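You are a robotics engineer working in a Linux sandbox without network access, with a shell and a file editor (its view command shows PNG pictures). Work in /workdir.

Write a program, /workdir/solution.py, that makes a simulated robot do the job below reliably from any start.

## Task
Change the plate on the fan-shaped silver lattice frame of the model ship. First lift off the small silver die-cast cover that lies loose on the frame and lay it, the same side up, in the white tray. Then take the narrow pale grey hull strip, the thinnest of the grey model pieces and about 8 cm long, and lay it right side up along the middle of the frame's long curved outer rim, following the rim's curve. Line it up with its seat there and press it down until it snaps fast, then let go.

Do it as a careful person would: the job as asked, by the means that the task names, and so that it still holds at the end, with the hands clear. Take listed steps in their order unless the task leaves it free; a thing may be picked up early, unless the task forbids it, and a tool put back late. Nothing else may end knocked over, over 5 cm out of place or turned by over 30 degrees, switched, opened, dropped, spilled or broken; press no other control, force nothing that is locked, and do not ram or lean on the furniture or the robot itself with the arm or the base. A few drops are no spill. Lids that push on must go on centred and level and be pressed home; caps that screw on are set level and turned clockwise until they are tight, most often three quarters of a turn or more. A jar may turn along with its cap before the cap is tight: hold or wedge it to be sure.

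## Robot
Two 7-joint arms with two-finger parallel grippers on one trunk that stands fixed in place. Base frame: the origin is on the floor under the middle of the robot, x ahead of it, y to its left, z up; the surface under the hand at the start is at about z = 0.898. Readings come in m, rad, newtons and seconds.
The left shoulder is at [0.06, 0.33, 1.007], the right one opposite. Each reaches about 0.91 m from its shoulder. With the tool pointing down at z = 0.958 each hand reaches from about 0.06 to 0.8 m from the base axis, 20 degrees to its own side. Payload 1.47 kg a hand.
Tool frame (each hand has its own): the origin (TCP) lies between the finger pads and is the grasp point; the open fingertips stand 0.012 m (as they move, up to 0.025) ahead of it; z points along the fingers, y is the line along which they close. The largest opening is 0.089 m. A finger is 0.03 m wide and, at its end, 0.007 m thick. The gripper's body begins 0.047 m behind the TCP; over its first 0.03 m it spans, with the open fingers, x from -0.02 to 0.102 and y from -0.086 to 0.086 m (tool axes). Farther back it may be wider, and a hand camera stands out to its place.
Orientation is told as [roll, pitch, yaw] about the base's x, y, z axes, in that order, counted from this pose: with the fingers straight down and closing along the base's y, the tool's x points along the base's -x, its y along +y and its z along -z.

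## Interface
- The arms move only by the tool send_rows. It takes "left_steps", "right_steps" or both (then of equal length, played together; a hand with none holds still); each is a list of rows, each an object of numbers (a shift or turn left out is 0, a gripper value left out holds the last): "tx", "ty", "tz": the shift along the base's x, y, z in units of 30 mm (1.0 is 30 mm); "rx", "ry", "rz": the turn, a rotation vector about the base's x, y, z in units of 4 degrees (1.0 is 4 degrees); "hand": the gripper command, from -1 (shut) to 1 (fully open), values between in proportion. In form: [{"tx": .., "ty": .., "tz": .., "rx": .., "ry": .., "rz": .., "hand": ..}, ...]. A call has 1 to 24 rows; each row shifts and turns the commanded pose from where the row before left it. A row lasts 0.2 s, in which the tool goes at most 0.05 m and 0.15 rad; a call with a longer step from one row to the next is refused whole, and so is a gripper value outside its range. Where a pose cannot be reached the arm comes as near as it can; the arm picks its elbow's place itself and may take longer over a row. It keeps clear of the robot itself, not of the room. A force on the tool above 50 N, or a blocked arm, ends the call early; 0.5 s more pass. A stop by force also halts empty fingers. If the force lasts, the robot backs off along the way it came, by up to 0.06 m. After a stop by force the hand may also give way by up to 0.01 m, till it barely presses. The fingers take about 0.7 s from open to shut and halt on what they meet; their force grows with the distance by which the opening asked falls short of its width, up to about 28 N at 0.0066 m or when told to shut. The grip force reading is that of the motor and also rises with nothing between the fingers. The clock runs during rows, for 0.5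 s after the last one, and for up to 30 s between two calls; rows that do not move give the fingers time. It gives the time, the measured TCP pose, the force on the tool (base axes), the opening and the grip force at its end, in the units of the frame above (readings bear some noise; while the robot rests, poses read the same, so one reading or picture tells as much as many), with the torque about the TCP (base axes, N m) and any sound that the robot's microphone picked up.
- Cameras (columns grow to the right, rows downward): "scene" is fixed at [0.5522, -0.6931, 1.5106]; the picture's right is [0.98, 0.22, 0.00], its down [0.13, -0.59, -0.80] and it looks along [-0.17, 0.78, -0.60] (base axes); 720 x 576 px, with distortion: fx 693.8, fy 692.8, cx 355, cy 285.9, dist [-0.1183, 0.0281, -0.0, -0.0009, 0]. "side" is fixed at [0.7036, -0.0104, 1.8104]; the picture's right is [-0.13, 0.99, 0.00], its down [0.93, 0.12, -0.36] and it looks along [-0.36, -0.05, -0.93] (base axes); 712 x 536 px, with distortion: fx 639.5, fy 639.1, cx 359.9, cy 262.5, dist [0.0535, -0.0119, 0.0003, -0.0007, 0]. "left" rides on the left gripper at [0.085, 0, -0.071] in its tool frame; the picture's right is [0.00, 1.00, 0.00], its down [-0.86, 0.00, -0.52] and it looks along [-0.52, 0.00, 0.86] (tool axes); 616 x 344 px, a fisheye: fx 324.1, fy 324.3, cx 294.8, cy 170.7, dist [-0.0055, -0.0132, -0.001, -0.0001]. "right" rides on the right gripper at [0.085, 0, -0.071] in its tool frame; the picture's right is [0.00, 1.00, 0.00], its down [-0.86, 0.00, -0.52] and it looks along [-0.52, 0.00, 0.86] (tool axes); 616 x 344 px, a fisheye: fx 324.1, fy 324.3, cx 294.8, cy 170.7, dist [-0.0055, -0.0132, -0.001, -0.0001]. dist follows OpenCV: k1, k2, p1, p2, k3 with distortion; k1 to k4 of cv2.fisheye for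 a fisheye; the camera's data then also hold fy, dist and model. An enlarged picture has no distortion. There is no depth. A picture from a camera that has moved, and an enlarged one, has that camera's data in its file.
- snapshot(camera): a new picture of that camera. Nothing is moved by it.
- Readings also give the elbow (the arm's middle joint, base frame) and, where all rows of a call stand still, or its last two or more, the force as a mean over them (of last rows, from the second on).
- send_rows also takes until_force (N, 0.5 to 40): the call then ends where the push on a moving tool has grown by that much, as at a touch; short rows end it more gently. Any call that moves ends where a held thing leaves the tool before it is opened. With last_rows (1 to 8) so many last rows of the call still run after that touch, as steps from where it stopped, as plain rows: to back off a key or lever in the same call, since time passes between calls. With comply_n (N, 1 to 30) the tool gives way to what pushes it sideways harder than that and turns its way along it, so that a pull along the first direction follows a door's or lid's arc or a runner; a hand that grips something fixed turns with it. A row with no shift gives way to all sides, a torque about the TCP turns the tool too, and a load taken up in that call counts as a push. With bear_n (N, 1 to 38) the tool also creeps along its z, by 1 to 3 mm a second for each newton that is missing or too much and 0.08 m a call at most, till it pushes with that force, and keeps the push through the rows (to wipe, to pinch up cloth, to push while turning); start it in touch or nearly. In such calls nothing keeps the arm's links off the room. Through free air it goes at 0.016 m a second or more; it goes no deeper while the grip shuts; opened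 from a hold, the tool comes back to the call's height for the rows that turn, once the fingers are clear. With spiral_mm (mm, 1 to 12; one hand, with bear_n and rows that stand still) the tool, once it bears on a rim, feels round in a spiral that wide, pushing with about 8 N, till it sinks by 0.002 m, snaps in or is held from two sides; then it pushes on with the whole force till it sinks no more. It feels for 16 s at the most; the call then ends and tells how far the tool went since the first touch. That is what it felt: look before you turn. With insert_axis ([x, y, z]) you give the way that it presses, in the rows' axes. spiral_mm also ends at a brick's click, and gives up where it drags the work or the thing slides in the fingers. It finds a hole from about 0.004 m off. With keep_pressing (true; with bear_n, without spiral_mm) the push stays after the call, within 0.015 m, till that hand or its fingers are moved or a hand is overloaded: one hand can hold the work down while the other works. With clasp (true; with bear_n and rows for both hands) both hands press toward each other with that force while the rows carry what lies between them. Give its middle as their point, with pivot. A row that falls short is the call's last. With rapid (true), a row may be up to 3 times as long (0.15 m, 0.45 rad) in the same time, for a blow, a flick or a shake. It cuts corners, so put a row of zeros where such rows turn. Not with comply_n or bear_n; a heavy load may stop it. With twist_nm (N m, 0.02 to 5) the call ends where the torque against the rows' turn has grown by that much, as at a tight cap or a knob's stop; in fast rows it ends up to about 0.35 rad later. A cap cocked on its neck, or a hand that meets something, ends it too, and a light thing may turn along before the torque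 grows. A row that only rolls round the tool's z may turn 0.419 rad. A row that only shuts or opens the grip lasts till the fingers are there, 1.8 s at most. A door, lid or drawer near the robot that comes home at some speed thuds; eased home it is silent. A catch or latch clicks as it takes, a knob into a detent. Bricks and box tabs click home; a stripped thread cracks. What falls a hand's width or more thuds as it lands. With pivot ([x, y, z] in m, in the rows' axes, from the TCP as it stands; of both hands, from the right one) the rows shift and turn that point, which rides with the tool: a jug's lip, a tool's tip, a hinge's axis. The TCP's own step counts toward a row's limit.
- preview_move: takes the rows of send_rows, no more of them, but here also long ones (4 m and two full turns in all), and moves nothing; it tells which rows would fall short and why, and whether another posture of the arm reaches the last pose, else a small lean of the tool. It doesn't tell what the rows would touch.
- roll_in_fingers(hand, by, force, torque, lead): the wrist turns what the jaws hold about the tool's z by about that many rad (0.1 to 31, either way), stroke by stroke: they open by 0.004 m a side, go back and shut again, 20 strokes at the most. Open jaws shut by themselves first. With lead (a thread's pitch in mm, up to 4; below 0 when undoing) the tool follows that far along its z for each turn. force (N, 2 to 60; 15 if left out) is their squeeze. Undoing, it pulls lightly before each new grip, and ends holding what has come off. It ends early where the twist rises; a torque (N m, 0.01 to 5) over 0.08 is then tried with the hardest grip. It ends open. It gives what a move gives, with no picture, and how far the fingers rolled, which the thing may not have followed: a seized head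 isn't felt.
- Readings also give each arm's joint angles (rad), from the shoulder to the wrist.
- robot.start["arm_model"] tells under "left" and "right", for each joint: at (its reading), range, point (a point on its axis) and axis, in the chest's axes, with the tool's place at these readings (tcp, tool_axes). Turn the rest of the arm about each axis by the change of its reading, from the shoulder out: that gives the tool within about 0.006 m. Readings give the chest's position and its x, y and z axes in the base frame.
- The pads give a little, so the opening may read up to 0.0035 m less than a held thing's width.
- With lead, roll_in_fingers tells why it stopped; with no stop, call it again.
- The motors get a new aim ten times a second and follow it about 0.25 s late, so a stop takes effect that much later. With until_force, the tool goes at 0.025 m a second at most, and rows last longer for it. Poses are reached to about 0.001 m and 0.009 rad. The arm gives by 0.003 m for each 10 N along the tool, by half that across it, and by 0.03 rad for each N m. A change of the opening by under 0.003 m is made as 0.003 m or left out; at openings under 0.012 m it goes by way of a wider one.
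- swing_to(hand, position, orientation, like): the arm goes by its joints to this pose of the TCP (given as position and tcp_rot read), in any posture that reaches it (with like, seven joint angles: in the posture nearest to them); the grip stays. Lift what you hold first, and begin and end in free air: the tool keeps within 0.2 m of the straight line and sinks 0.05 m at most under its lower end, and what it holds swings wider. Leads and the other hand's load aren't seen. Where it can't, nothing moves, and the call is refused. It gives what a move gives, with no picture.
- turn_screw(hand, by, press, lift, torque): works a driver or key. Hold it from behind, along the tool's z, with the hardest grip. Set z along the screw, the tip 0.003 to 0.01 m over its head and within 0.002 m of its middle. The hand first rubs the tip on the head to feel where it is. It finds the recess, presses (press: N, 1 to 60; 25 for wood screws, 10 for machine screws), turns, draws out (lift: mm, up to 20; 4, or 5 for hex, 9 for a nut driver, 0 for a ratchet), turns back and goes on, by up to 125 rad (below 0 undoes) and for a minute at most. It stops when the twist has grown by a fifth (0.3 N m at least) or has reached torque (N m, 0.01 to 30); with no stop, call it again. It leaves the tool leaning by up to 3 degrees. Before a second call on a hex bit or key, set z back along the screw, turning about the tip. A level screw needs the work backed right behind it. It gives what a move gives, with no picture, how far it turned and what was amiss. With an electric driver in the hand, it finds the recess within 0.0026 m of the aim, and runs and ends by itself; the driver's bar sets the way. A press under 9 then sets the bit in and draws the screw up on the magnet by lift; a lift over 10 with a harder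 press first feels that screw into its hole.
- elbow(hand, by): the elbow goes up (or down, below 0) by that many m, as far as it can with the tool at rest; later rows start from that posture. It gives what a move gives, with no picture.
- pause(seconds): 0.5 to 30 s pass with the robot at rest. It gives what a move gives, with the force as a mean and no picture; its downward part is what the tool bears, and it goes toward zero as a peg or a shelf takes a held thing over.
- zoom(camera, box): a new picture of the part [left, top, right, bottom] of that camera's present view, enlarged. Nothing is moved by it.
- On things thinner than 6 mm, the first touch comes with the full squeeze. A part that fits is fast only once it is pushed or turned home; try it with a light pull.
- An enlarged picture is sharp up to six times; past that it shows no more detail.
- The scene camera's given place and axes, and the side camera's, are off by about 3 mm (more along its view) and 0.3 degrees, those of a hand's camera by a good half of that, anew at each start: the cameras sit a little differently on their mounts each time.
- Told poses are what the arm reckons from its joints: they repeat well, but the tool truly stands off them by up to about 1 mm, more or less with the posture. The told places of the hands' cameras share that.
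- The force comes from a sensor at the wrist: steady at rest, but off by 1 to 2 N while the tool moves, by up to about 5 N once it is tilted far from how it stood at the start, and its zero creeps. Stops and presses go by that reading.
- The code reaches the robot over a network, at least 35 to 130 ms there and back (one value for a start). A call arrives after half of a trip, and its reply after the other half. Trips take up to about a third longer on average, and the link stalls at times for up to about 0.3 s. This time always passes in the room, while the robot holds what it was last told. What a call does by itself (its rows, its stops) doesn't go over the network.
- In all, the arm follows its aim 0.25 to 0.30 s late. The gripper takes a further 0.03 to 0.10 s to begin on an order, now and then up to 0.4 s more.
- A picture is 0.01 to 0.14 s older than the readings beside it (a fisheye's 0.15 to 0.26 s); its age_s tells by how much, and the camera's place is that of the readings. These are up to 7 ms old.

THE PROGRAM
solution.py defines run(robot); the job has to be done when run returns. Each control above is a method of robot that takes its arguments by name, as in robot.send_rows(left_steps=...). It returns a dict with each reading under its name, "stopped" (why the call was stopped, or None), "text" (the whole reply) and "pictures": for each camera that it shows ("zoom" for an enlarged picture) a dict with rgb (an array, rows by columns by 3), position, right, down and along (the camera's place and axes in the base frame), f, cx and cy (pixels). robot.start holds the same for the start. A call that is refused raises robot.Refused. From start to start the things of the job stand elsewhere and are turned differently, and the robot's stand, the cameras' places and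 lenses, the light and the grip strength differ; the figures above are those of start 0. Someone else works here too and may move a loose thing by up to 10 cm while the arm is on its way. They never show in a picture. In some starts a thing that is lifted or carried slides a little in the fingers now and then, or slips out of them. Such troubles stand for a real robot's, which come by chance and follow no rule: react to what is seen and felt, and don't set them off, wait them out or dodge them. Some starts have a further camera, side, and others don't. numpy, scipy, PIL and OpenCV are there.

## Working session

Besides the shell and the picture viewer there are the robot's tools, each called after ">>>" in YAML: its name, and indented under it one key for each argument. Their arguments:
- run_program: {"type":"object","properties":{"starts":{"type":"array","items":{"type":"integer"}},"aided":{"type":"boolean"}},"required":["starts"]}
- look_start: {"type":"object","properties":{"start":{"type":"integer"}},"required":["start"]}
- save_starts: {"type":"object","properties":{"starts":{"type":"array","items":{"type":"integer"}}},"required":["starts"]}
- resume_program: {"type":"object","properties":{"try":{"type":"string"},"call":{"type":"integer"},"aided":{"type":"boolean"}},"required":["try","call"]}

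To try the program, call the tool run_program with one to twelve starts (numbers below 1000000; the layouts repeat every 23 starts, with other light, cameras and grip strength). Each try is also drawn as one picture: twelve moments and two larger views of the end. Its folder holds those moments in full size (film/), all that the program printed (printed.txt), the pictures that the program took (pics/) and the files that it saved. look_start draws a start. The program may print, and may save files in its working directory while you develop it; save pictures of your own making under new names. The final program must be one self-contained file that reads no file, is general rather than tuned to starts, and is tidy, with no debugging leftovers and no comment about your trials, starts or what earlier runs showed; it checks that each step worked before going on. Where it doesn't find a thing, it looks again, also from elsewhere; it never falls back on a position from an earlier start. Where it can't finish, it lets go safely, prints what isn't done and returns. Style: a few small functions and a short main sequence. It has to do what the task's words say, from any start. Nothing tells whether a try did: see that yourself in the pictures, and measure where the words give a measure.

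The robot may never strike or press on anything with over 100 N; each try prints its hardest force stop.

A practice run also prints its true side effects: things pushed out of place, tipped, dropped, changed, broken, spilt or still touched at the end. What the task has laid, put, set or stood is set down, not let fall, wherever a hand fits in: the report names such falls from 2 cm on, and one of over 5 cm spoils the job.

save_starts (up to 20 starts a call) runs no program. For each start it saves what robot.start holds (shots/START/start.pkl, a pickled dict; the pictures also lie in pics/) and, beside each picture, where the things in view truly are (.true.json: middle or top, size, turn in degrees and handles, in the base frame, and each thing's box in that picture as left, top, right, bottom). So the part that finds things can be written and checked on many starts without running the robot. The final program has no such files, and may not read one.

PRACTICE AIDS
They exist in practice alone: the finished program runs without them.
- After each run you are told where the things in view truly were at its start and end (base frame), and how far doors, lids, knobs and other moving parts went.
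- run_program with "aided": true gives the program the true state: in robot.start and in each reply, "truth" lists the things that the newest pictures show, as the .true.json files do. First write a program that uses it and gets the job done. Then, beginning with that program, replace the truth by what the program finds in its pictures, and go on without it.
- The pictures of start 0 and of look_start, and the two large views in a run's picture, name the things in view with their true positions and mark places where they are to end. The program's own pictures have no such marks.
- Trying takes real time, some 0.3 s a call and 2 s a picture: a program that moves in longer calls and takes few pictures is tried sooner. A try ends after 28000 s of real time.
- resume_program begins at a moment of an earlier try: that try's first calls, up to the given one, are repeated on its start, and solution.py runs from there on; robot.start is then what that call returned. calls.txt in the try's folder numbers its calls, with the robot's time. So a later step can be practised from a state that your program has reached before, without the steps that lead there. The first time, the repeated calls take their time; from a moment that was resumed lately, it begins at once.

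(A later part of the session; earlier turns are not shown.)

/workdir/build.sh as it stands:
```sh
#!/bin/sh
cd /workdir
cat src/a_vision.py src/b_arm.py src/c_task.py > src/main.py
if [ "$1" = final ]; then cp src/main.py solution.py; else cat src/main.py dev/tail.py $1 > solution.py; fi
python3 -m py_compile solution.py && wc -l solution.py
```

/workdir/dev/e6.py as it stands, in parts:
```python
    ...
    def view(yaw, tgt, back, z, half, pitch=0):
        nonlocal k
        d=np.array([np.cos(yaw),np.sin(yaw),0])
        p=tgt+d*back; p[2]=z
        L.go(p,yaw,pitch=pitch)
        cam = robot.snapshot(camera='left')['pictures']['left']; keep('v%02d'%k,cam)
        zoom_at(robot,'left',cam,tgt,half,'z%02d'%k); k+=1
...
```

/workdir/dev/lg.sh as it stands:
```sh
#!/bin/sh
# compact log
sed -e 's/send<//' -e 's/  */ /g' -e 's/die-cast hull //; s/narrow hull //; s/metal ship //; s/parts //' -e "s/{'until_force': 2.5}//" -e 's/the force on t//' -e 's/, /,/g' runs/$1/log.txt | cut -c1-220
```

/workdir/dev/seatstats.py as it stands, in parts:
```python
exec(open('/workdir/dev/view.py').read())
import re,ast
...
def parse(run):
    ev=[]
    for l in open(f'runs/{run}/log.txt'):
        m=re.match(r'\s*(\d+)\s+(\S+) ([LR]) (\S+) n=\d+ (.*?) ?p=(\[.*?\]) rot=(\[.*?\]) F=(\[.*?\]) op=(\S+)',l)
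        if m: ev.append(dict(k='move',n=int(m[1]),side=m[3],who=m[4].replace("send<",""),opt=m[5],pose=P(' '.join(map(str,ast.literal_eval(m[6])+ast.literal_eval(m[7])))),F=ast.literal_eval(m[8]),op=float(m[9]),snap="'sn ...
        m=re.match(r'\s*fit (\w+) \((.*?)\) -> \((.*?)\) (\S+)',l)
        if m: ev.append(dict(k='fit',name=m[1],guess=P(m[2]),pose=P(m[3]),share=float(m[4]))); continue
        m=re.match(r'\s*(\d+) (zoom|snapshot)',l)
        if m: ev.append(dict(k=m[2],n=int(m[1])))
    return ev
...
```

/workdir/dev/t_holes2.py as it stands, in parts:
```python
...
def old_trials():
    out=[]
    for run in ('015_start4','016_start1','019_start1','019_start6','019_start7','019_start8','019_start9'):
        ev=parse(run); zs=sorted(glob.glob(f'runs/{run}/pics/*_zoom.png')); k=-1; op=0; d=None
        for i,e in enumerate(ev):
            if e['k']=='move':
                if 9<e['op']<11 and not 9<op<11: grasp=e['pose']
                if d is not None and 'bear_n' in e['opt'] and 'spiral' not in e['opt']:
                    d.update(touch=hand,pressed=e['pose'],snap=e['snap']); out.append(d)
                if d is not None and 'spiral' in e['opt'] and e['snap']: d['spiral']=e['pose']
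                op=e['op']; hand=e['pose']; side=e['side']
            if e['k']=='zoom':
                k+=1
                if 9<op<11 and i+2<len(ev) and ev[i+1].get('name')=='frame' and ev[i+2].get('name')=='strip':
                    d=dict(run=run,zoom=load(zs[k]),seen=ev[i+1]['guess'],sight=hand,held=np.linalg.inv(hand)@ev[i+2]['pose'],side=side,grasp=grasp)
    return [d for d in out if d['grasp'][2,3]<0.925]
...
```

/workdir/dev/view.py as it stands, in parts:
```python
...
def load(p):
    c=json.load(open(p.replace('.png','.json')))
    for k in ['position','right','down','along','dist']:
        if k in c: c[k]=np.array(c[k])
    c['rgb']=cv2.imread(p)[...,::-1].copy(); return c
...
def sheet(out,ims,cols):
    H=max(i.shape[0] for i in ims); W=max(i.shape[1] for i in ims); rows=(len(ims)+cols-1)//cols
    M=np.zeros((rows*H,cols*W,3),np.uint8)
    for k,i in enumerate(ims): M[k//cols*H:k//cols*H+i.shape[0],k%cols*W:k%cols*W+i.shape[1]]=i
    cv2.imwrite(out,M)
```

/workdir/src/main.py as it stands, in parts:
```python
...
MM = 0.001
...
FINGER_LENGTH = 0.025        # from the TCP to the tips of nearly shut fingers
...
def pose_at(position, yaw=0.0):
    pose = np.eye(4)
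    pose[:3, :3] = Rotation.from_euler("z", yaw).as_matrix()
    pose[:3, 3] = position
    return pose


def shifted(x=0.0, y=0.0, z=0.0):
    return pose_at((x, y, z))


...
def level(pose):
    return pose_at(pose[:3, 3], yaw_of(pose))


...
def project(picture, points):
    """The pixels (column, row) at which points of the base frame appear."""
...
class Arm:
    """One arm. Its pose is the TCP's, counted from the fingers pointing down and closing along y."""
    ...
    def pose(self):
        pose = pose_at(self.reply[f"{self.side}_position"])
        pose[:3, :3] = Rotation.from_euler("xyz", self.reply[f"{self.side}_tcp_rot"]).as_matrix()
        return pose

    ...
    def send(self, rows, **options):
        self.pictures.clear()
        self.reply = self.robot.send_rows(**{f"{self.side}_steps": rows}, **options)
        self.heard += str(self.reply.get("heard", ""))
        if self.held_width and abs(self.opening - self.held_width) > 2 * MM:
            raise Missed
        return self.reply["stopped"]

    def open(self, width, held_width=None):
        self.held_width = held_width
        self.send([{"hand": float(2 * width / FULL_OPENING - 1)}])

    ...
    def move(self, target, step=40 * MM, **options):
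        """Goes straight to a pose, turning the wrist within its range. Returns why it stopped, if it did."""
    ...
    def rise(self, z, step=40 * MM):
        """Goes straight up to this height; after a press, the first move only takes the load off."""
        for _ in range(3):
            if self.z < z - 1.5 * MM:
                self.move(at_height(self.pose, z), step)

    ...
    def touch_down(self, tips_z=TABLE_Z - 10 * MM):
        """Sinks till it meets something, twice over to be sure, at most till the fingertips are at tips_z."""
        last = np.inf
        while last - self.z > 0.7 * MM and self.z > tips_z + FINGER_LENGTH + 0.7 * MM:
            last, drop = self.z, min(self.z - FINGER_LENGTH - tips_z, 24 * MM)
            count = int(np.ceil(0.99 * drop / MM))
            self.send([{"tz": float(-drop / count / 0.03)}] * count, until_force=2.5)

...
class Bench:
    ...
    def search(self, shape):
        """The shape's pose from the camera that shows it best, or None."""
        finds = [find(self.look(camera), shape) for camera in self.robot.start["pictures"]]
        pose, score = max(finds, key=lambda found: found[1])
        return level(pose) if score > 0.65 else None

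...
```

```bash
cd /workdir && dev/lg.sh 033_start24 | awk '$1==58{f=1} f' | grep -v -E "snapshot|zoom" | sed "s/,'comply_n': 1//; s/press_home n=3//;s/; the commanded pose is now the measured one//" | cut -c1-170 | head -150
```

```text
 find strip (450.5 203.3 902.5 | -0.03 0.03 0.04) 0.97
 find strip (686.3 -23.3 900.4 | -0.01 0.05 -0.28) 0.74
 find strip (452.1 189.6 900.6 | -0.01 -0.01 1.68) 0.65
 find strip (565.9 -45.4 901.1 | 0.00 -0.01 179.80) 0.66
 find frame (572.3 -46.4 909.3 | -0.13 0.13 0.10) 0.78
 find frame (569.3 -55.9 908.5 | -0.07 0.05 0.11) 0.87
 find frame (573.2 -49.2 908.0 | -0.07 -0.03 -0.03) 0.81
 find frame (567.9 -49.5 907.4 | -0.02 0.06 -0.13) 0.74
 61 86.3 L open n=1 p=[676.8,15.5,1062.9] rot=[-11.3,6.0,89.9] F=[0.1,0.0,-0.2] op=24.0 g=0 
 62 88.8 L move n=8 p=[450.1,203.9,955.6] rot=[-0.1,0.0,89.9] F=[0.3,-0.2,-0.1] op=24.0 g=0 
 find strip (451.0 202.0 900.5 | -0.04 -0.01 -0.09) 0.94
 64 90.2 L move n=3 p=[449.0,201.5,934.9] rot=[0.0,-0.1,89.9] F=[0.5,0.0,-0.2] op=24.0 g=0 
 65 93.7 L touch_down n=22  p=[449.6,201.3,922.6] rot=[0.0,0.0,89.9] F=[-0.1,0.1,0.1] op=24.0 g=0 STOP  
 66 94.8 L touch_down n=10  p=[449.2,201.6,922.7] rot=[0.0,0.0,90.0] F=[0.0,0.0,0.2] op=24.0 g=0 STOP  
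 67 95.6 L pick_strip n=1 p=[449.4,201.4,922.6] rot=[0.0,0.0,89.9] F=[-0.3,0.0,2.2] op=24.0 g=0 
 68 97.0 L open n=1 p=[449.3,201.3,922.5] rot=[0.0,0.0,89.9] F=[0.0,-0.1,0.0] op=9.6 g=19 
 TRUE strip ([0.45,0.198,0.899],-91.0,0)
 69 98.5 L move n=5 p=[449.3,201.9,941.5] rot=[0.0,0.0,89.9] F=[0.1,-0.2,-0.1] op=9.6 g=19 
 TRUE strip ([0.45,0.199,0.918],-91.0,0)
 70 101.9 L move n=14 p=[534.3,-54.0,941.4] rot=[0.0,-0.1,89.9] F=[0.6,-0.1,-0.3] op=9.6 g=18 
 TRUE strip ([0.535,-0.057,0.918],-91.0,0)
 fit frame (569.3 -55.9 908.5 | 0.00 0.00 0.11) -> (572.7 -48.6 906.6 | -0.16 0.05 0.11) 0.63
 72 102.9 L move n=1 p=[537.8,-47.8,942.1] rot=[0.0,0.0,90.4] F=[0.1,-0.1,-0.2] op=9.6 g=19 
 TRUE strip ([0.538,-0.051,0.919],-91.0,0)
 fit frame (572.7 -48.6 906.6 | -0.16 0.05 0.11) -> (572.7 -48.5 905.9 | -0.08 0.10 0.09) 0.65
 fit seat (570.2 -46.6 907.4 | 0.00 0.00 0.09) -> (569.3 -45.8 906.8 | -0.00 -0.00 0.43) 1.00
 fit strip (539.5 -47.1 918.7 | -0.04 -0.01 0.42) -> (539.7 -45.1 918.7 | -0.04 -0.01 -0.80) 0.60
 75 104.7 L move n=3 p=[567.5,-48.6,939.4] rot=[0.0,-0.2,91.5] F=[0.3,0.0,-0.3] op=6.5 g=0 STOP the held thing left the tool 
 TRUE strip ([0.549,-0.05,0.907],-86.0,12)
 76 105.7 L open n=1 p=[567.5,-48.7,939.3] rot=[0.0,-0.2,91.5] F=[0.3,-0.1,-0.2] op=15.1 g=0 
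 77 107.0 L move n=4 p=[567.3,-48.5,955.4] rot=[0.0,-0.1,91.5] F=[0.1,0.0,-0.3] op=15.1 g=0 
 78 108.0 L move n=1 p=[567.3,-48.8,982.4] rot=[0.0,-0.2,91.5] F=[0.2,-0.1,-0.2] op=15.1 g=0 
 79 109.3 L open n=1 p=[567.4,-48.7,982.5] rot=[0.0,-0.2,91.5] F=[0.1,-0.2,-0.3] op=88.8 g=0 
 80 110.2 L move n=1 p=[568.0,-48.4,1017.9] rot=[0.0,-0.2,91.5] F=[-0.1,0.0,0.2] op=88.8 g=0 
 find strip (548.2 -49.2 902.9 | -0.07 0.04 3.40) 0.82
 find strip (550.1 71.4 901.4 | 0.01 0.00 21.89) 0.73
 find strip (551.1 -45.4 907.9 | 0.01 0.02 3.48) 0.77
 find strip (542.0 -164.7 901.1 | 0.00 -0.01 156.34) 0.57
 find frame (572.3 -46.4 909.3 | -0.10 0.13 0.10) 0.83
 find frame (569.2 -55.9 908.7 | -0.08 0.02 0.10) 0.84
 find frame (572.2 -49.6 906.4 | -0.11 0.08 0.03) 0.76
 find frame None 0.00
 85 117.1 L move n=1 p=[567.2,-48.0,1046.9] rot=[0.0,-0.2,91.5] F=[0.4,-0.5,-0.7] op=88.8 g=0 
 86 120.6 L move n=15 p=[330.4,450.2,1168.4] rot=[0.0,0.2,-0.1] F=[0.1,-0.6,-0.2] op=88.8 g=0 
 87 122.6 R open n=1 p=[329.6,-450.1,1168.4] rot=[0.1,0.0,0.0] F=[0.1,0.0,-0.1] op=24.0 g=0 
 88 125.8 R move n=13 p=[548.6,-49.3,955.9] rot=[-0.3,0.0,-86.5] F=[0.4,-0.3,-0.1] op=24.0 g=0 
 find strip (550.8 -46.8 912.2 | 0.07 0.02 3.75) 0.82
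 90 127.2 R move n=3 p=[548.8,-47.8,934.7] rot=[0.2,0.0,-86.3] F=[0.2,0.0,0.0] op=24.0 g=0 
 91 128.8 R touch_down n=22  p=[548.7,-47.4,933.5] rot=[0.3,0.0,-86.3] F=[0.2,-0.4,1.0] op=24.0 g=0 STOP  
 92 130.1 R touch_down n=21  p=[548.8,-47.3,933.5] rot=[0.3,0.0,-86.3] F=[-0.1,-0.2,1.2] op=23.5 g=0 STOP  
 93 130.9 R pick_strip n=1 p=[549.0,-47.3,933.4] rot=[0.3,0.0,-86.3] F=[0.0,-0.4,2.2] op=23.5 g=0 
 94 132.1 R open n=1 p=[548.9,-47.3,933.6] rot=[0.3,0.0,-86.3] F=[-0.4,-0.8,3.2] op=5.5 g=1 
 TRUE strip ([0.551,-0.049,0.907],-86.0,12)
 95 133.0 R open n=1 p=[548.6,-47.5,932.3] rot=[0.3,0.0,-86.3] F=[0.8,-0.2,0.2] op=14.9 g=0 
 TRUE strip ([0.551,-0.049,0.908],-84.0,13)
 96 134.4 R move n=4 p=[548.9,-47.2,948.4] rot=[0.4,0.0,-86.3] F=[0.6,-0.2,-0.4] op=14.9 g=0 
 TRUE strip ([0.551,-0.049,0.907],-84.0,12)
 97 135.3 R move n=1 p=[548.7,-47.7,983.0] rot=[0.4,0.0,-86.3] F=[0.2,-0.2,0.0] op=14.9 g=0 
 98 136.7 R open n=1 p=[548.9,-48.0,982.9] rot=[0.3,0.0,-86.4] F=[0.0,-0.2,-0.1] op=88.8 g=0 
 99 137.4 R move n=1 p=[548.1,-46.9,1017.1] rot=[-0.1,0.3,-86.3] F=[0.4,-0.3,0.1] op=88.8 g=0 
 find strip (549.6 -48.5 902.8 | -0.07 0.03 5.37) 0.81
 find strip (551.3 -45.2 912.0 | -0.06 0.01 5.80) 0.83
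 find strip (556.0 -51.6 903.1 | -0.08 -0.04 5.76) 0.84
 find strip (475.2 56.4 901.0 | 0.00 0.00 -61.18) 0.58
 find frame (572.5 -46.2 909.6 | -0.08 0.12 0.10) 0.68
 find frame (570.7 -50.1 909.2 | -0.10 0.23 -0.05) 0.75
 find frame (570.8 -49.1 906.7 | -0.04 0.00 0.09) 0.73
 find frame (568.0 -49.5 907.5 | -0.03 0.04 -0.12) 0.45
104 146.2 R open n=1 p=[548.4,-47.8,1017.4] rot=[-0.1,0.1,-86.4] F=[0.5,-0.6,0.0] op=23.5 g=0 
105 147.2 R move n=2 p=[557.0,-52.0,957.3] rot=[0.1,0.1,-84.2] F=[1.5,-0.8,1.2] op=23.5 g=0 
 find strip (553.3 -46.9 913.6 | 0.04 0.03 5.55) 0.85
107 148.6 R move n=3 p=[550.1,-46.2,934.1] rot=[0.1,-0.1,-84.2] F=[0.5,-0.2,0.1] op=23.5 g=0 
108 149.8 R touch_down n=21  p=[550.3,-46.2,933.6] rot=[0.1,-0.1,-84.2] F=[0.3,-0.5,0.4] op=23.5 g=0 STOP  
109 150.6 R pick_strip n=1 p=[550.5,-46.1,933.6] rot=[0.2,-0.1,-84.2] F=[0.1,-0.7,1.9] op=23.5 g=0 
110 151.7 R open n=1 p=[550.0,-46.2,933.1] rot=[0.1,-0.1,-84.2] F=[0.5,0.3,-0.2] op=9.1 g=19 
 TRUE strip ([0.551,-0.049,0.908],-84.0,10)
111 152.8 R move n=3 p=[550.7,-46.5,942.3] rot=[0.2,-0.1,-84.2] F=[0.1,-0.3,-0.4] op=9.1 g=18 
 TRUE strip ([0.552,-0.049,0.918],-84.0,7)
112 154.1 R move n=1 p=[533.3,-47.3,941.1] rot=[-0.3,0.2,-89.9] F=[0.5,-0.2,-0.1] op=8.9 g=19 
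 TRUE strip ([0.534,-0.05,0.916],-89.0,9)
 fit frame (570.7 -50.1 909.2 | 0.00 0.00 -0.05) -> (571.2 -49.6 909.1 | -0.06 0.18 -0.04) 0.62
 fit seat (568.7 -47.7 910.6 | 0.00 0.00 -0.04) -> (568.7 -48.9 910.0 | 0.00 -0.00 0.37) 1.00
 fit strip (536.4 -48.2 910.3 | 0.32 0.43 -0.12) -> (534.7 -52.4 910.3 | 0.32 0.43 -1.10) 0.47
115 156.1 R move n=4 p=[567.7,-43.2,950.5] rot=[-0.2,-0.2,-88.7] F=[0.1,-0.5,-0.1] op=5.3 g=0 STOP the held thing left the tool 
 TRUE strip ([0.567,-0.05,0.91],-88.0,177)
116 157.1 R open n=1 p=[567.6,-43.2,950.6] rot=[-0.2,-0.2,-88.7] F=[0.1,-0.4,0.0] op=14.4 g=0 
117 158.4 R move n=4 p=[567.3,-42.9,965.4] rot=[-0.2,-0.2,-88.7] F=[0.1,-0.3,0.1] op=14.4 g=0 
118 159.2 R move n=1 p=[567.8,-43.7,983.0] rot=[-0.2,-0.2,-88.8] F=[0.4,-0.3,0.0] op=14.4 g=0 
119 160.6 R open n=1 p=[567.8,-43.4,983.3] rot=[-0.2,-0.2,-88.7] F=[0.2,-0.3,0.2] op=88.8 g=0 
120 161.5 R move n=1 p=[567.4,-43.3,1019.1] rot=[0.2,0.0,-88.7] F=[0.4,-0.3,0.1] op=88.8 g=0 
 find strip (562.4 -56.7 901.7 | 0.01 -0.02 179.72) 0.82
 find strip (407.6 -128.1 899.7 | 0.00 -0.05 59.51) 0.64
 find strip (571.1 -59.7 903.2 | 0.07 0.06 179.16) 0.74
 find strip (481.8 -162.8 900.9 | 0.00 0.00 -121.21) 0.57
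 find frame (572.3 -46.4 909.4 | -0.10 0.13 0.09) 0.70
 find frame (570.8 -49.5 909.2 | -0.07 0.20 -0.07) 0.71
 find frame (570.8 -49.2 906.7 | -0.05 -0.01 0.07) 0.75
 find frame (567.9 -49.5 907.4 | -0.03 0.05 -0.13) 0.49
125 169.2 R open n=1 p=[567.5,-43.4,1018.0] rot=[0.2,0.0,-88.7] F=[0.4,-0.5,0.0] op=24.0 g=0 
126 170.2 R move n=2 p=[562.3,-56.8,956.7] rot=[0.0,-0.1,-90.3] F=[0.5,-0.2,0.8] op=24.0 g=0 
 find strip (565.0 -21.6 905.7 | 0.00 0.00 179.67) 0.46
128 171.2 R move n=1 p=[562.1,-56.4,967.5] rot=[0.0,-0.1,-90.3] F=[0.4,-0.6,0.3] op=24.0 g=0 
129 172.7 R move n=1 p=[565.8,-22.2,956.6] rot=[0.0,-0.1,-90.3] F=[0.5,-0.3,0.1] op=24.0 g=0 
 find strip (565.6 -52.1 911.1 | 0.04 -0.00 179.78) 0.59
131 174.5 R move n=1 p=[565.4,-21.6,966.4] rot=[0.0,-0.1,-90.3] F=[0.4,-0.2,-0.4] op=24.0 g=0 
132 175.3 R move n=1 p=[565.4,-21.6,968.0] rot=[0.0,-0.1,-90.3] F=[0.4,-0.1,0.0] op=24.0 g=0 
133 176.8 R move n=1 p=[566.2,-51.9,957.1] rot=[0.0,-0.1,-90.3] F=[0.4,-0.3,0.2] op=24.0 g=0 
 find strip (569.2 -48.2 908.9 | -0.02 0.00 2.07) 0.39
 find strip (446.2 -148.9 903.3 | 0.00 0.02 59.25) 0.56
136 178.2 R move n=1 p=[566.1,-52.1,967.8] rot=[-0.3,0.2,-90.3] F=[0.7,-0.9,0.0] op=24.0 g=0 
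137 180.5 R move n=8 p=[445.7,-149.0,955.9] rot=[0.3,0.0,-30.8] F=[0.2,-0.3,0.3] op=24.0 g=0 
 find strip (450.3 -93.0 897.7 | 0.00 -0.02 -105.98) 0.46
139 181.7 R open n=1 p=[445.9,-148.8,955.8] rot=[0.3,0.0,-30.9] F=[0.3,-0.1,0.3] op=32.9 g=0 
140 183.0 R move n=4 p=[445.4,-148.8,971.4] rot=[0.3,0.0,-30.9] F=[0.5,-0.3,0.2] op=32.9 g=0 
141 183.8 R move n=1 p=[445.0,-148.9,983.1] rot=[0.3,0.0,-30.8] F=[0.1,-0.1,0.2] op=32.9 g=0 
142 184.9 R open n=1 p=[445.4,-148.6,983.2] rot=[0.3,0.0,-30.9] F=[0.2,-0.1,0.3] op=88.3 g=0 
143 185.7 R move n=1 p=[446.0,-148.8,1017.3] rot=[-0.1,0.0,-30.8] F=[0.3,-0.3,0.1] op=88.3 g=0 
 find strip (562.5 -56.8 901.8 | 0.01 -0.02 179.66) 0.85
 find strip (575.4 -54.1 900.4 | -0.01 -0.05 179.50) 0.73
 find strip (571.0 -60.2 903.2 | 0.08 0.05 179.06) 0.75
 find strip (564.8 -51.1 901.9 | 0.00 0.02 178.70) 0.83
 find frame (572.3 -46.4 909.3 | -0.15 0.11 0.09) 0.81
 find frame (569.9 -52.7 908.6 | -0.06 0.15 0.03) 0.78
 find frame (570.8 -49.2 906.6 | -0.06 -0.02 0.11) 0.74
 find frame (568.0 -49.5 907.3 | -0.02 0.06 -0.12) 0.62
148 193.7 R open n=1 p=[445.6,-148.6,1017.7] rot=[-0.2,0.1,-30.9] F=[0.4,-0.1,-0.1] op=24.0 g=0 
149 196.6 R move n=8 p=[561.6,-57.2,956.2] rot=[0.1,-0.2,-90.0] F=[0.3,-0.3,0.2] op=24.0 g=0 
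 find strip (564.8 -21.3 904.7 | 0.00 0.00 179.72) 0.45
 find strip (425.2 -142.5 902.5 | -0.00 -0.01 -120.58) 0.56
152 198.7 R move n=1 p=[563.0,-57.1,967.3] rot=[0.1,-0.2,-90.0] F=[0.4,-0.3,0.0] op=24.0 g=0 
153 200.8 R move n=8 p=[424.5,-142.0,956.4] rot=[0.1,-0.1,-30.4] F=[0.3,-0.1,0.2] op=24.0 g=0 
 find strip (453.0 -90.6 896.4 | 0.01 0.02 74.42) 0.43
 find strip (528.2 -190.6 896.1 | 0.00 -0.01 -121.62) 0.53
156 202.2 R move n=1 p=[424.6,-142.8,967.9] rot=[0.1,0.0,-30.6] F=[0.4,-0.1,0.2] op=24.0 g=0 
157 203.5 R move n=3 p=[528.8,-190.9,955.0] rot=[-0.2,0.2,-31.8] F=[0.3,-0.4,0.3] op=24.0 g=0 
 find strip (496.9 -173.1 896.9 | 0.00 -0.00 -120.78) 0.44
 find strip (574.4 -47.3 900.0 | -0.03 -0.04 179.45) 0.64
160 204.8 R move n=1 p=[527.9,-190.3,969.1] rot=[-0.1,0.1,-31.7] F=[0.3,-0.5,-0.5] op=24.0 g=0 
161 207.1 R move n=8 p=[574.8,-46.8,955.5] rot=[-0.2,0.1,-90.6] F=[0.0,-0.4,0.0] op=24.0 g=0 
 find strip (564.3 -50.8 909.6 | 0.00 -0.01 179.72) 0.60
163 208.5 R move n=3 p=[565.3,-51.8,935.4] rot=[0.2,-0.4,-90.2] F=[0.0,-0.7,-0.2] op=24.0 g=0 
164 210.3 R touch_down n=23  p=[566.3,-51.5,932.4] rot=[0.2,-0.3,-90.2] F=[0.2,-0.2,0.0] op=24.0 g=0 STOP  
165 211.6 R touch_down n=20  p=[566.6,-51.6,932.4] rot=[0.2,-0.3,-90.2] F=[0.2,-0.3,0.0] op=24.0 g=0 STOP  
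 TRUE strip ([0.567,-0.05,0.909],-88.0,177)
166 212.4 R pick_strip n=1 p=[566.7,-51.7,932.4] rot=[0.2,-0.3,-90.2] F=[0.1,-0.4,1.2] op=24.0 g=0 
 TRUE strip ([0.567,-0.05,0.91],-88.0,177)
167 213.7 R open n=1 p=[566.6,-51.1,933.0] rot=[0.2,-0.3,-90.2] F=[0.1,-0.3,2.8] op=9.1 g=19 
 TRUE strip ([0.566,-0.05,0.91],-89.0,173)
168 214.9 R move n=3 p=[566.3,-51.0,940.6] rot=[0.2,-0.2,-90.2] F=[0.3,-0.1,0.1] op=9.1 g=18 
 TRUE strip ([0.566,-0.05,0.917],-89.0,173)
```

```bash
cd /workdir && cat > dev/beforeafter.py <<'E'
exec(open('/workdir/dev/view.py').read())
import re
def ortho(pic,pose,hx,hy,cell):
    ax=np.arange(-hx,hx+cell/2,cell); ay=np.arange(-hy,hy+cell/2,cell)
    P=np.stack(np.broadcast_arrays(ax[None,:],-ay[:,None],0.0),-1)@pose[:3,:3].T+pose[:3,3]
    uv=project(pic,P).astype(np.float32)
    return cv2.remap(pic['rgb'],uv[...,0],uv[...,1],cv2.INTER_CUBIC)[...,::-1].copy()
def P(s):
    v=[float(x) for x in s.replace('|',' ').split()]; p=pose_at(np.array(v[:3])/1000); p[:3,:3]=Rotation.from_euler('xyz',v[3:],degrees=True).as_matrix(); return p
ims=[]
for run in sys.argv[1:]:
    L=open(f'runs/{run}/log.txt').read().splitlines()
    st=[P(re.search(r'-> \((.*)\)',l)[1]) for l in L if l.strip().startswith('fit strip')][-2:]
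    zs=sorted(glob.glob(f'runs/{run}/pics/*_zoom.png'))[-2:]
    for z,s in zip(zs,st):
        im=ortho(load(z),s,0.009,0.046,0.0001); cv2.putText(im,run[-2:],(3,20),0,0.6,(0,255,255),1); ims.append(im)
sheet('/tmp/o.png',ims,len(ims))
E
python3 dev/beforeafter.py 033_start23 033_start26 033_start28 033_start25
```

```text
(no output)
```

View /tmp/o.png

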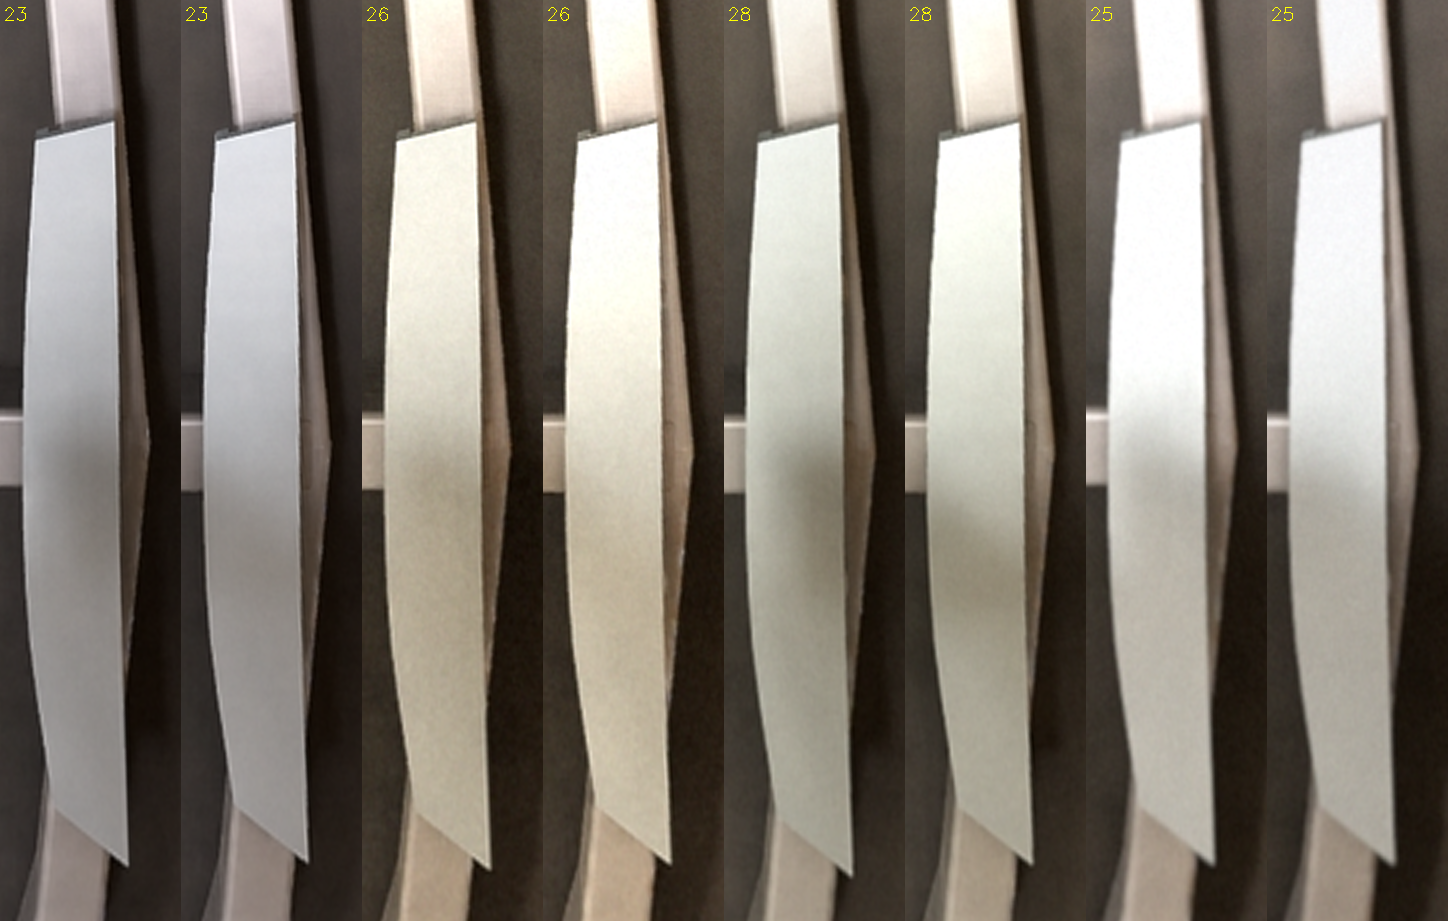

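```bash
cd /workdir && cat > dev/x_tip2.py <<'E'

def _arm(robot, side):
    arm=Arm.__new__(Arm); arm.robot=robot; arm.side=side; arm.pictures={}; arm.reply=robot.start; arm.heard=''; arm.held_width=None; arm.mid_yaw=2.4*(1 if side=='left' else -1)
    return arm
def _run(robot):
    side='left' if robot.start['left_opening']<0.02 else 'right'
    arm=_arm(robot,side)
    def show(tag):
        r=arm.reply; print('   ##',tag,r.get(side+'_mean force'),r[side+'_ft_torque'])
    at=level(arm.pose)
    tilt=np.eye(4); tilt[:3,:3]=Rotation.from_euler('y',5,degrees=True).as_matrix()
    arm.move(at@shifted(z=-FINGER_LENGTH+2*MM)@tilt@shifted(x=-14*MM,z=FINGER_LENGTH),5*MM)
    arm.touch_down(); arm.send([{}]*3); show('tips')
    for f in range(6,39,2):
        arm.send([{}]*3,bear_n=f,comply_n=1); show(f)
        if arm.snapped: break
    arm.rise(arm.z+20*MM)
E
./build.sh dev/x_tip2.py
```

```text
699 solution.py
```

>>> resume_program:
  try: "033_start23"
  call: 63

```text
start 23: the program ran to its end; ended at 124 s after 24 calls; force stops 0; side effects: none; picture: runs/034_start23/film.png
truly, at the start (base frame, m): die-cast hull cover middle [0.451, -0.101, 0.912], turned -90.0 degrees; parts tray top [0.62, -0.05, 0.903], turned -90.0 degrees; metal ship frame middle [0.42, -0.1, 0.903], turned -90.0 degrees; narrow hull strip middle [0.349, 0.148, 0.899], turned -90.0 degrees; strip of black tape middle [0.549, -0.211, 0.9], turned -90.0 degrees; tweezers middle [0.596, 0.08, 0.905], turned -21.0 degrees; tweezers leg middle [0.591, 0.088, 0.905], turned to -0.0 degrees (shut 0.0, open 5.0); phone middle [0.595, 0.243, 0.906], turned -96.0 degrees; nipper handle middle [0.611, -0.227, 0.904], turned to -0.0 degrees (shut 0.0, open 16.0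); remote number 9 key middle [0.651, 0.16, 0.917], slid to -0.0 (shut 0.0, open 0.001); remote number 8 key middle [0.654, 0.17, 0.917], slid to -0.0 (shut 0.0, open 0.001); parts tray middle [0.62, -0.05, 0.91], turned -90.0 degrees; remote number 7 key middle [0.657, 0.181, 0.917], slid to -0.0 (shut 0.0, open 0.001); remote number 6 key middle [0.661, 0.157, 0.917], slid to -0.0 (shut 0.0, open 0.001); cable clip middle [0.557, 0.355, 0.906], turned -62.0 degrees; remote number 5 key middle [0.664, 0.167, 0.917], slid to -0.0 (shut 0.0, open 0.001)
truly, at the end (base frame, m): die-cast hull cover middle [0.623, -0.052, 0.909], turned 89.0 degrees; parts tray top [0.62, -0.05, 0.903], turned -90.0 degrees; metal ship frame middle [0.42, -0.1, 0.903], turned -90.0 degrees; narrow hull strip middle [0.506, -0.101, 0.909], turned -89.0 degrees; parts tray middle [0.62, -0.05, 0.91], turned -90.0 degrees; strip of black tape middle [0.549, -0.211, 0.9], turned -90.0 degrees; port frame screw middle [0.339, -0.056, 0.913], turned to 0.0 degrees (shut 0.0, open 3240.0); starboard frame screw middle [0.34, -0.144, 0.913], turned to 0.0 degrees (shut 0.0, open 3240.0); nipper handle middle [0.611, -0.227, 0.904], turned to -0.0 degrees (shut 0.0, open 16.0); tweezers middle [0.596, 0.08, 0.905], turned -21.0 degrees; tweezers leg middle [0.591, 0.088, 0.905], turned to -0.0 degrees (shut 0.0, open 5.0); sprue nippers middle [0.657, -0.23, 0.904], turned -106.0 degrees; large deck panel middle [0.715, -0.184, 0.905], turned -18.0 degrees; measuring cup middle [0.664, 0.11, 0.916], turned -90.0 degrees; computer mouse middle [0.611, -0.337, 0.918], turned -78.0 degrees; small screw middle [0.771, -0.12, 0.906], turned 17.0 degrees
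truly, parts that move: tweezers leg turns from 0 (shut) to 5 (open) degrees: -0 at the start, -0 to -0 on the way, -0 at the end; nipper handle turns from 0 (shut) to 16 (open) degrees: -0 at the start, -0 to -0 on the way, -0 at the end; remote number 9 key slides from 0 (shut) to 1 (open) mm: -0 at the start, -0 to -0 on the way, -0 at the end; remote number 8 key slides from 0 (shut) to 1 (open) mm: -0 at the start, -0 to -0 on the way, -0 at the end; remote number 7 key slides from 0 (shut) to 1 (open) mm: -0 at the start, -0 to -0 on the way, -0 at the end; remote number 6 key slides from 0 (shut) to 1 (open) mm: -0 at the start, -0 to -0 on the way, -0 at the end; remote number 5 key slides from 0 (shut) to 1 (open) mm: -0 at the start, -0 to -0 on the way, -0 at the end; work light key slides from 0 (shut) to 1 (open) mm: -0 at the start, -0 to -0 on the way, -0 at the end
slips 0
```

>>> resume_program:
  try: "033_start26"
  call: 64

```text
start 26: the program ran to its end; ended at 115 s after 10 calls; force stops 0; side effects: none; picture: runs/035_start26/film.png
truly, at the start (base frame, m): die-cast hull cover middle [0.511, -0.101, 0.912], turned -90.0 degrees; parts tray top [0.72, -0.05, 0.903], turned -90.0 degrees; metal ship frame middle [0.48, -0.1, 0.903], turned -90.0 degrees; narrow hull strip middle [0.449, 0.148, 0.899], turned -90.0 degrees; tweezers middle [0.696, 0.08, 0.905], turned -21.0 degrees; tweezers leg middle [0.691, 0.088, 0.905], turned to -0.0 degrees (shut 0.0, open 5.0); phone middle [0.695, 0.243, 0.906], turned -96.0 degrees; strip of black tape middle [0.649, -0.211, 0.9], turned -90.0 degrees; remote number 9 key middle [0.751, 0.16, 0.917], slid to -0.0 (shut 0.0, open 0.001); parts tray middle [0.72,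 -0.05, 0.91], turned -90.0 degrees; cable clip middle [0.657, 0.355, 0.906], turned -62.0 degrees; remote number 8 key middle [0.754, 0.17, 0.917], slid to -0.0 (shut 0.0, open 0.001); measuring cup middle [0.764, 0.11, 0.916], turned -90.0 degrees; remote number 6 key middle [0.761, 0.157, 0.917], slid to -0.0 (shut 0.0, open 0.001); remote number 7 key middle [0.757, 0.181, 0.917], slid to -0.0 (shut 0.0, open 0.001); remote number 5 key middle [0.764, 0.167, 0.917], slid to -0.0 (shut 0.0, open 0.001)
truly, at the end (base frame, m): die-cast hull cover middle [0.72, -0.054, 0.909], turned 91.0 degrees; parts tray top [0.72, -0.05, 0.903], turned -90.0 degrees; metal ship frame middle [0.48, -0.1, 0.903], turned -90.0 degrees; narrow hull strip middle [0.566, -0.102, 0.909], turned -90.0 degrees; strip of black tape middle [0.649, -0.211, 0.9], turned -90.0 degrees; parts tray middle [0.72, -0.05, 0.91], turned -90.0 degrees; port frame screw middle [0.399, -0.056, 0.913], turned to 0.0 degrees (shut 0.0, open 3240.0); starboard frame screw middle [0.399, -0.144, 0.913], turned to 0.0 degrees (shut 0.0, open 3240.0); nipper handle middle [0.711, -0.227, 0.904], turned to -0.0 degrees (shut 0.0, open 16.0); tweezers middle [0.696, 0.08, 0.905], turned -21.0 degrees; tweezers leg middle [0.691, 0.088, 0.905], turned to -0.0 degrees (shut 0.0, open 5.0); sprue nippers middle [0.757, -0.23, 0.904], turned -106.0 degrees; large deck panel middle [0.815, -0.184, 0.905], turned -18.0 degrees; measuring cup middle [0.764, 0.11, 0.916], turned -90.0 degrees; computer mouse middle [0.711, -0.337, 0.918], turned -78.0 degrees; wooden stick middle [0.773, 0.127, 0.911], turned 141.0 degrees
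truly, parts that move: tweezers leg turns from 0 (shut) to 5 (open) degrees: -0 at the start, -0 to -0 on the way, -0 at the end; remote number 9 key slides from 0 (shut) to 1 (open) mm: -0 at the start, -0 to -0 on the way, -0 at the end; remote number 8 key slides from 0 (shut) to 1 (open) mm: -0 at the start, -0 to -0 on the way, -0 at the end; remote number 6 key slides from 0 (shut) to 1 (open) mm: -0 at the start, -0 to -0 on the way, -0 at the end; remote number 7 key slides from 0 (shut) to 1 (open) mm: -0 at the start, -0 to -0 on the way, -0 at the end; remote number 5 key slides from 0 (shut) to 1 (open) mm: -0 at the start, -0 to -0 on the way, -0 at the end; work light key slides from 0 (shut) to 1 (open) mm: -0 at the start, -0 to -0 on the way, -0 at the end; nipper handle turns from 0 (shut) to 16 (open) degrees: -0 at the start, -0 to -0 on the way, -0 at the end
slips 0
```

```bash
cd /workdir && for r in 034_start23 035_start26; do echo "== $r"; dev/lg.sh $r | grep -v -E "cover|tray" | sed "s/,'comply_n': 1//; s/op=.* g=[0-9]*//" | paste -sd' ' | sed 's/  *\([0-9]* [0-9.]* [LR] \)/\n\1/g'; done
```

```text
== 034_start23

1 96.3 R move n=3 p=[503.8,-86.4,941.9] rot=[0.3,5.1,-88.5] F=[-0.3,-0.3,-0.2]
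2 98.7 R touch_down n=24  p=[504.1,-86.1,936.1] rot=[0.3,5.0,-88.5] F=[-0.2,-0.1,0.9]  STOP
3 99.9 R touch_down n=23  p=[504.2,-86.1,936.1] rot=[0.3,5.1,-88.5] F=[-0.3,-0.1,1.0]  STOP
4 101.1 R _run n=3 p=[504.2,-86.0,936.1] rot=[0.3,5.1,-88.5] F=[-0.3,0.0,0.8]    ## tips [-0.26,-0.06,0.85] [-0.02,-0.04,0.0]
5 102.2 R _run n=3 {'bear_n': 6} p=[504.3,-85.9,935.8] rot=[0.5,5.1,-88.5] F=[-0.4,0.3,5.3]    ## 6 [-0.73,0.02,4.39] [-0.07,-0.03,-0.01]
6 103.4 R _run n=3 {'bear_n': 8} p=[504.5,-85.8,935.7] rot=[0.2,4.8,-88.6] F=[-1.9,-0.2,7.4]    ## 8 [-2.2,-0.46,7.6] [-0.11,-0.01,0.0]
7 104.6 R _run n=3 {'bear_n': 10} p=[504.4,-85.8,935.6] rot=[0.4,4.8,-88.6] F=[-0.5,-0.7,10.2]    ## 10 [-1.3,-0.98,9.26] [-0.16,-0.03,0.0]
8 105.8 R _run n=3 {'bear_n': 12} p=[504.5,-85.5,935.6] rot=[0.3,4.5,-88.6] F=[-1.2,-1.0,11.9]    ## 12 [-0.93,-0.9,11.34] [-0.18,-0.01,-0.01]
9 107.0 R _run n=3 {'bear_n': 14} p=[504.6,-85.2,935.3] rot=[0.3,3.8,-88.7] F=[-2.6,-1.5,14.5]    ## 14 [-2.13,-1.22,13.89] [-0.2,0.02,-0.02]
10 108.2 R _run n=3 {'bear_n': 16} p=[504.5,-85.0,935.3] rot=[0.4,3.5,-88.7] F=[-1.0,-0.7,15.4]    ## 16 [-1.16,-0.79,14.78] [-0.23,-0.02,0.0]
11 109.4 R _run n=3 {'bear_n': 18} p=[504.8,-84.9,935.1] rot=[0.3,2.6,-88.9] F=[-2.6,-1.6,19.7]    ## 18 [-1.95,-1.25,17.96] [-0.31,-0.01,-0.01]
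12 110.6 R _run n=3 {'bear_n': 20} p=[504.7,-84.5,934.9] rot=[0.4,1.9,-88.6] F=[0.0,-0.4,18.3]    ## 20 [-0.78,-0.63,18.54] [-0.26,-0.03,-0.01]
13 111.9 R _run n=3 {'bear_n': 22} p=[504.4,-84.1,934.5] rot=[0.5,1.1,-88.6] F=[-1.1,-1.3,21.6]    ## 22 [-1.82,-1.21,21.84] [-0.29,0.0,0.01]
14 113.1 R _run n=3 {'bear_n': 24} p=[504.4,-83.9,934.4] rot=[0.6,0.7,-88.7] F=[-0.5,-0.5,22.9]    ## 24 [-1.19,-0.55,22.99] [-0.24,-0.04,0.01]
15 114.3 R _run n=3 {'bear_n': 26} p=[504.4,-83.8,934.3] rot=[0.6,0.3,-88.7] F=[-3.1,-0.5,27.2]    ## 26 [-2.01,-1.12,25.86] [-0.22,0.01,0.0]
16 115.5 R _run n=3 {'bear_n': 28} p=[504.4,-83.6,934.3] rot=[0.6,-0.1,-88.8] F=[-2.2,-0.1,28.6]    ## 28 [-1.56,-0.22,27.5] [-0.17,-0.01,-0.01]
17 116.6 R _run n=3 {'bear_n': 30} p=[504.4,-83.6,934.3] rot=[0.7,-0.1,-88.8] F=[0.4,-0.1,29.2]    ## 30 [-0.03,-0.22,28.7] [-0.17,-0.07,0.06]
18 117.8 R _run n=3 {'bear_n': 32} p=[504.4,-83.6,934.2] rot=[0.7,-0.1,-88.8] F=[-2.5,-2.2,34.2]    ## 32 [-1.51,-0.42,32.01] [-0.02,0.0,0.01]
19 119.0 R _run n=3 {'bear_n': 34} p=[504.3,-83.6,934.2] rot=[1.0,-0.2,-88.8] F=[-0.6,0.9,32.5]    ## 34 [-0.9,0.23,32.74] [0.08,-0.05,0.0]
20 120.2 R _run n=3 {'bear_n': 36} p=[504.3,-83.6,934.2] rot=[1.0,-0.1,-88.8] F=[-2.3,0.0,36.4]    ## 36 [-2.04,0.06,35.68] [0.05,0.0,0.0]
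21 121.4 R _run n=3 {'bear_n': 38} p=[504.2,-83.6,934.2] rot=[1.1,-0.1,-88.8] F=[-1.6,0.6,37.5]    ## 38 [-1.65,0.49,37.33] [0.07,-0.05,0.0]
22 122.2 R move n=1 p=[497.6,-86.4,933.3] rot=[-0.1,-0.9,-88.7] F=[1.6,1.3,3.5]  {'heard': 'snap'}
23 123.1 R move n=1 p=[496.5,-88.0,951.7] rot=[-0.4,-1.1,-88.7] F=[-0.4,-0.1,0.0]
24 123.9 R move n=1 p=[496.5,-87.0,955.2] rot=[-0.3,-1.1,-88.7] F=[-0.3,-0.1,-0.2]  
== 035_start26

1 103.2 R move n=3 p=[564.4,-87.1,942.0] rot=[-0.1,5.1,-88.9] F=[-0.7,0.3,0.0]
2 105.4 R touch_down n=24  p=[564.6,-86.9,936.4] rot=[-0.1,5.0,-88.8] F=[-0.1,0.5,0.6]  STOP
3 106.7 R touch_down n=24  p=[564.6,-87.0,936.4] rot=[-0.1,5.0,-88.8] F=[-0.4,0.3,0.7]  STOP
4 107.9 R _run n=3 p=[564.6,-87.0,936.5] rot=[-0.1,5.0,-88.8] F=[-0.3,0.6,0.5]    ## tips [-0.33,0.44,0.53] [-0.1,-0.04,0.0]
5 109.2 R _run n=3 {'bear_n': 6} p=[564.8,-86.9,936.0] rot=[-0.1,5.0,-88.9] F=[-2.5,-0.1,6.3]    ## 6 [-2.11,-0.08,5.05] [-0.17,0.0,-0.03]
6 110.4 R _run n=3 {'bear_n': 8} p=[564.8,-86.9,936.0] rot=[0.1,5.0,-88.9] F=[-1.5,0.1,7.7]    ## 8 [-1.62,0.09,7.09] [-0.17,-0.03,-0.02]
7 111.7 R _run n=3 {'bear_n': 10} p=[564.8,-86.9,935.9] rot=[0.1,4.9,-88.9] F=[-2.1,-1.3,9.4]    ## 10 [-1.96,-0.96,9.02] [-0.21,-0.01,-0.02]
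8 112.9 R _run n=3 {'bear_n': 12} p=[564.3,-86.6,934.9] rot=[0.3,4.3,-88.6] F=[-1.5,-1.3,10.3]  {'heard': 'snap'}  ## 12 [-1.35,-1.15,10.55] [-0.23,0.0,-0.03]
9 113.9 R move n=1 p=[563.2,-86.7,947.8] rot=[-0.2,4.3,-88.7] F=[0.2,0.3,0.0]
10 114.7 R move n=1 p=[563.1,-86.2,955.4] rot=[-0.2,4.3,-88.7] F=[-0.4,0.4,-0.2]  
```

```bash
cd /workdir && cat > dev/x_tip3.py <<'E'

def _arm(robot, side):
    arm=Arm.__new__(Arm); arm.robot=robot; arm.side=side; arm.pictures={}; arm.reply=robot.start; arm.heard=''; arm.held_width=None; arm.mid_yaw=2.4*(1 if side=='left' else -1)
    arm.shoulder=np.array([0.06,0.33*(1 if side=='left' else -1),1.0])
    return arm
def _run(robot):
    side='left' if robot.start['left_opening']<0.02 else 'right'
    arm=_arm(robot,side)
    def show(tag):
        r=arm.reply; print('   ##',tag,r.get(side+'_mean force'),r[side+'_ft_torque'])
    arm.touch_down(); arm.send([{}]*3); show('tips')
    d=(arm.shoulder[:2]-arm.pose[:2,3]); d/=np.linalg.norm(d)
    F=12
    arm.send([{}]*3,bear_n=F); show('stiff')
    for sgn,n in ((1,8),(-1,8)):
      for k in range(n):
        if arm.snapped: break
        arm.send([{'tx':float(sgn*d[0]/30),'ty':float(sgn*d[1]/30)},{},{}],bear_n=F); show(k)
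    arm.rise(arm.z+20*MM)
E
./build.sh dev/x_tip3.py
cat > dev/one.sh <<'E'
#!/bin/sh
for r in "$@"; do echo "== $r"; dev/lg.sh $r | grep -v -E "cover|tray" | sed "s/,'comply_n': 1//; s/op=.* g=[0-9]*//; s/_run //" | paste -sd' ' | sed 's/  *\([0-9]* [0-9.]* [LR] \)/\n\1/g'; done
E
chmod +x dev/one.sh
```

```text
701 solution.py
```

>>> resume_program:
  try: "033_start23"
  call: 63
  aided: true

```text
start 23: the program ran to its end; ended at 107 s after 10 calls; force stops 0; side effects: none; picture: runs/036_start23/film.png
truly, at the start (base frame, m): die-cast hull cover middle [0.451, -0.101, 0.912], turned -90.0 degrees; parts tray top [0.62, -0.05, 0.903], turned -90.0 degrees; metal ship frame middle [0.42, -0.1, 0.903], turned -90.0 degrees; narrow hull strip middle [0.349, 0.148, 0.899], turned -90.0 degrees; strip of black tape middle [0.549, -0.211, 0.9], turned -90.0 degrees; tweezers middle [0.596, 0.08, 0.905], turned -21.0 degrees; tweezers leg middle [0.591, 0.088, 0.905], turned to -0.0 degrees (shut 0.0, open 5.0); phone middle [0.595, 0.243, 0.906], turned -96.0 degrees; nipper handle middle [0.611, -0.227, 0.904], turned to -0.0 degrees (shut 0.0, open 16.0); remote number 9 key middle [0.651, 0.16, 0.917], slid to -0.0 (shut 0.0, open 0.001); remote number 8 key middle [0.654, 0.17, 0.917], slid to -0.0 (shut 0.0, open 0.001); parts tray middle [0.62, -0.05, 0.91], turned -90.0 degrees; remote number 7 key middle [0.657, 0.181, 0.917], slid to -0.0 (shut 0.0, open 0.001); remote number 6 key middle [0.661, 0.157, 0.917], slid to -0.0 (shut 0.0, open 0.001); cable clip middle [0.557, 0.355, 0.906], turned -62.0 degrees; remote number 5 key middle [0.664, 0.167, 0.917], slid to -0.0 (shut 0.0, open 0.001)
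truly, at the end (base frame, m): die-cast hull cover middle [0.623, -0.052, 0.909], turned 89.0 degrees; parts tray top [0.62, -0.05, 0.903], turned -90.0 degrees; metal ship frame middle [0.42, -0.1, 0.903], turned -90.0 degrees; narrow hull strip middle [0.506, -0.101, 0.909], turned -90.0 degrees; strip of black tape middle [0.549, -0.211, 0.9], turned -90.0 degrees; parts tray middle [0.62, -0.05, 0.91], turned -90.0 degrees; starboard frame screw middle [0.339, -0.144, 0.913], turned to 0.0 degrees (shut 0.0, open 3240.0); port frame screw middle [0.339, -0.056, 0.913], turned to 0.0 degrees (shut 0.0, open 3240.0); nipper handle middle [0.611, -0.227, 0.904], turned to -0.0 degrees (shut 0.0, open 16.0); tweezers middle [0.596, 0.08, 0.905], turned -21.0 degrees; tweezers leg middle [0.591, 0.088, 0.905], turned to -0.0 degrees (shut 0.0, open 5.0); sprue nippers middle [0.657, -0.23, 0.904], turned -106.0 degrees; large deck panel middle [0.715, -0.184, 0.905], turned -18.0 degrees; computer mouse middle [0.611, -0.337, 0.918], turned -78.0 degrees; measuring cup middle [0.664, 0.11, 0.916], turned -90.0 degrees; small screw middle [0.771, -0.12, 0.906], turned 17.0 degrees
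truly, parts that move: tweezers leg turns from 0 (shut) to 5 (open) degrees: -0 at the start, -0 to -0 on the way, -0 at the end; nipper handle turns from 0 (shut) to 16 (open) degrees: -0 at the start, -0 to -0 on the way, -0 at the end; remote number 9 key slides from 0 (shut) to 1 (open) mm: -0 at the start, -0 to -0 on the way, -0 at the end; remote number 8 key slides from 0 (shut) to 1 (open) mm: -0 at the start, -0 to -0 on the way, -0 at the end; remote number 7 key slides from 0 (shut) to 1 (open) mm: -0 at the start, -0 to -0 on the way, -0 at the end; remote number 6 key slides from 0 (shut) to 1 (open) mm: -0 at the start, -0 to -0 on the way, -0 at the end; remote number 5 key slides from 0 (shut) to 1 (open) mm: -0 at the start, -0 to -0 on the way, -0 at the end; port frame screw turns from 0 (shut) to 3240 (open) degrees: 0 at the start, 0 to 0 on the way, 0 at the end
slips 0
```

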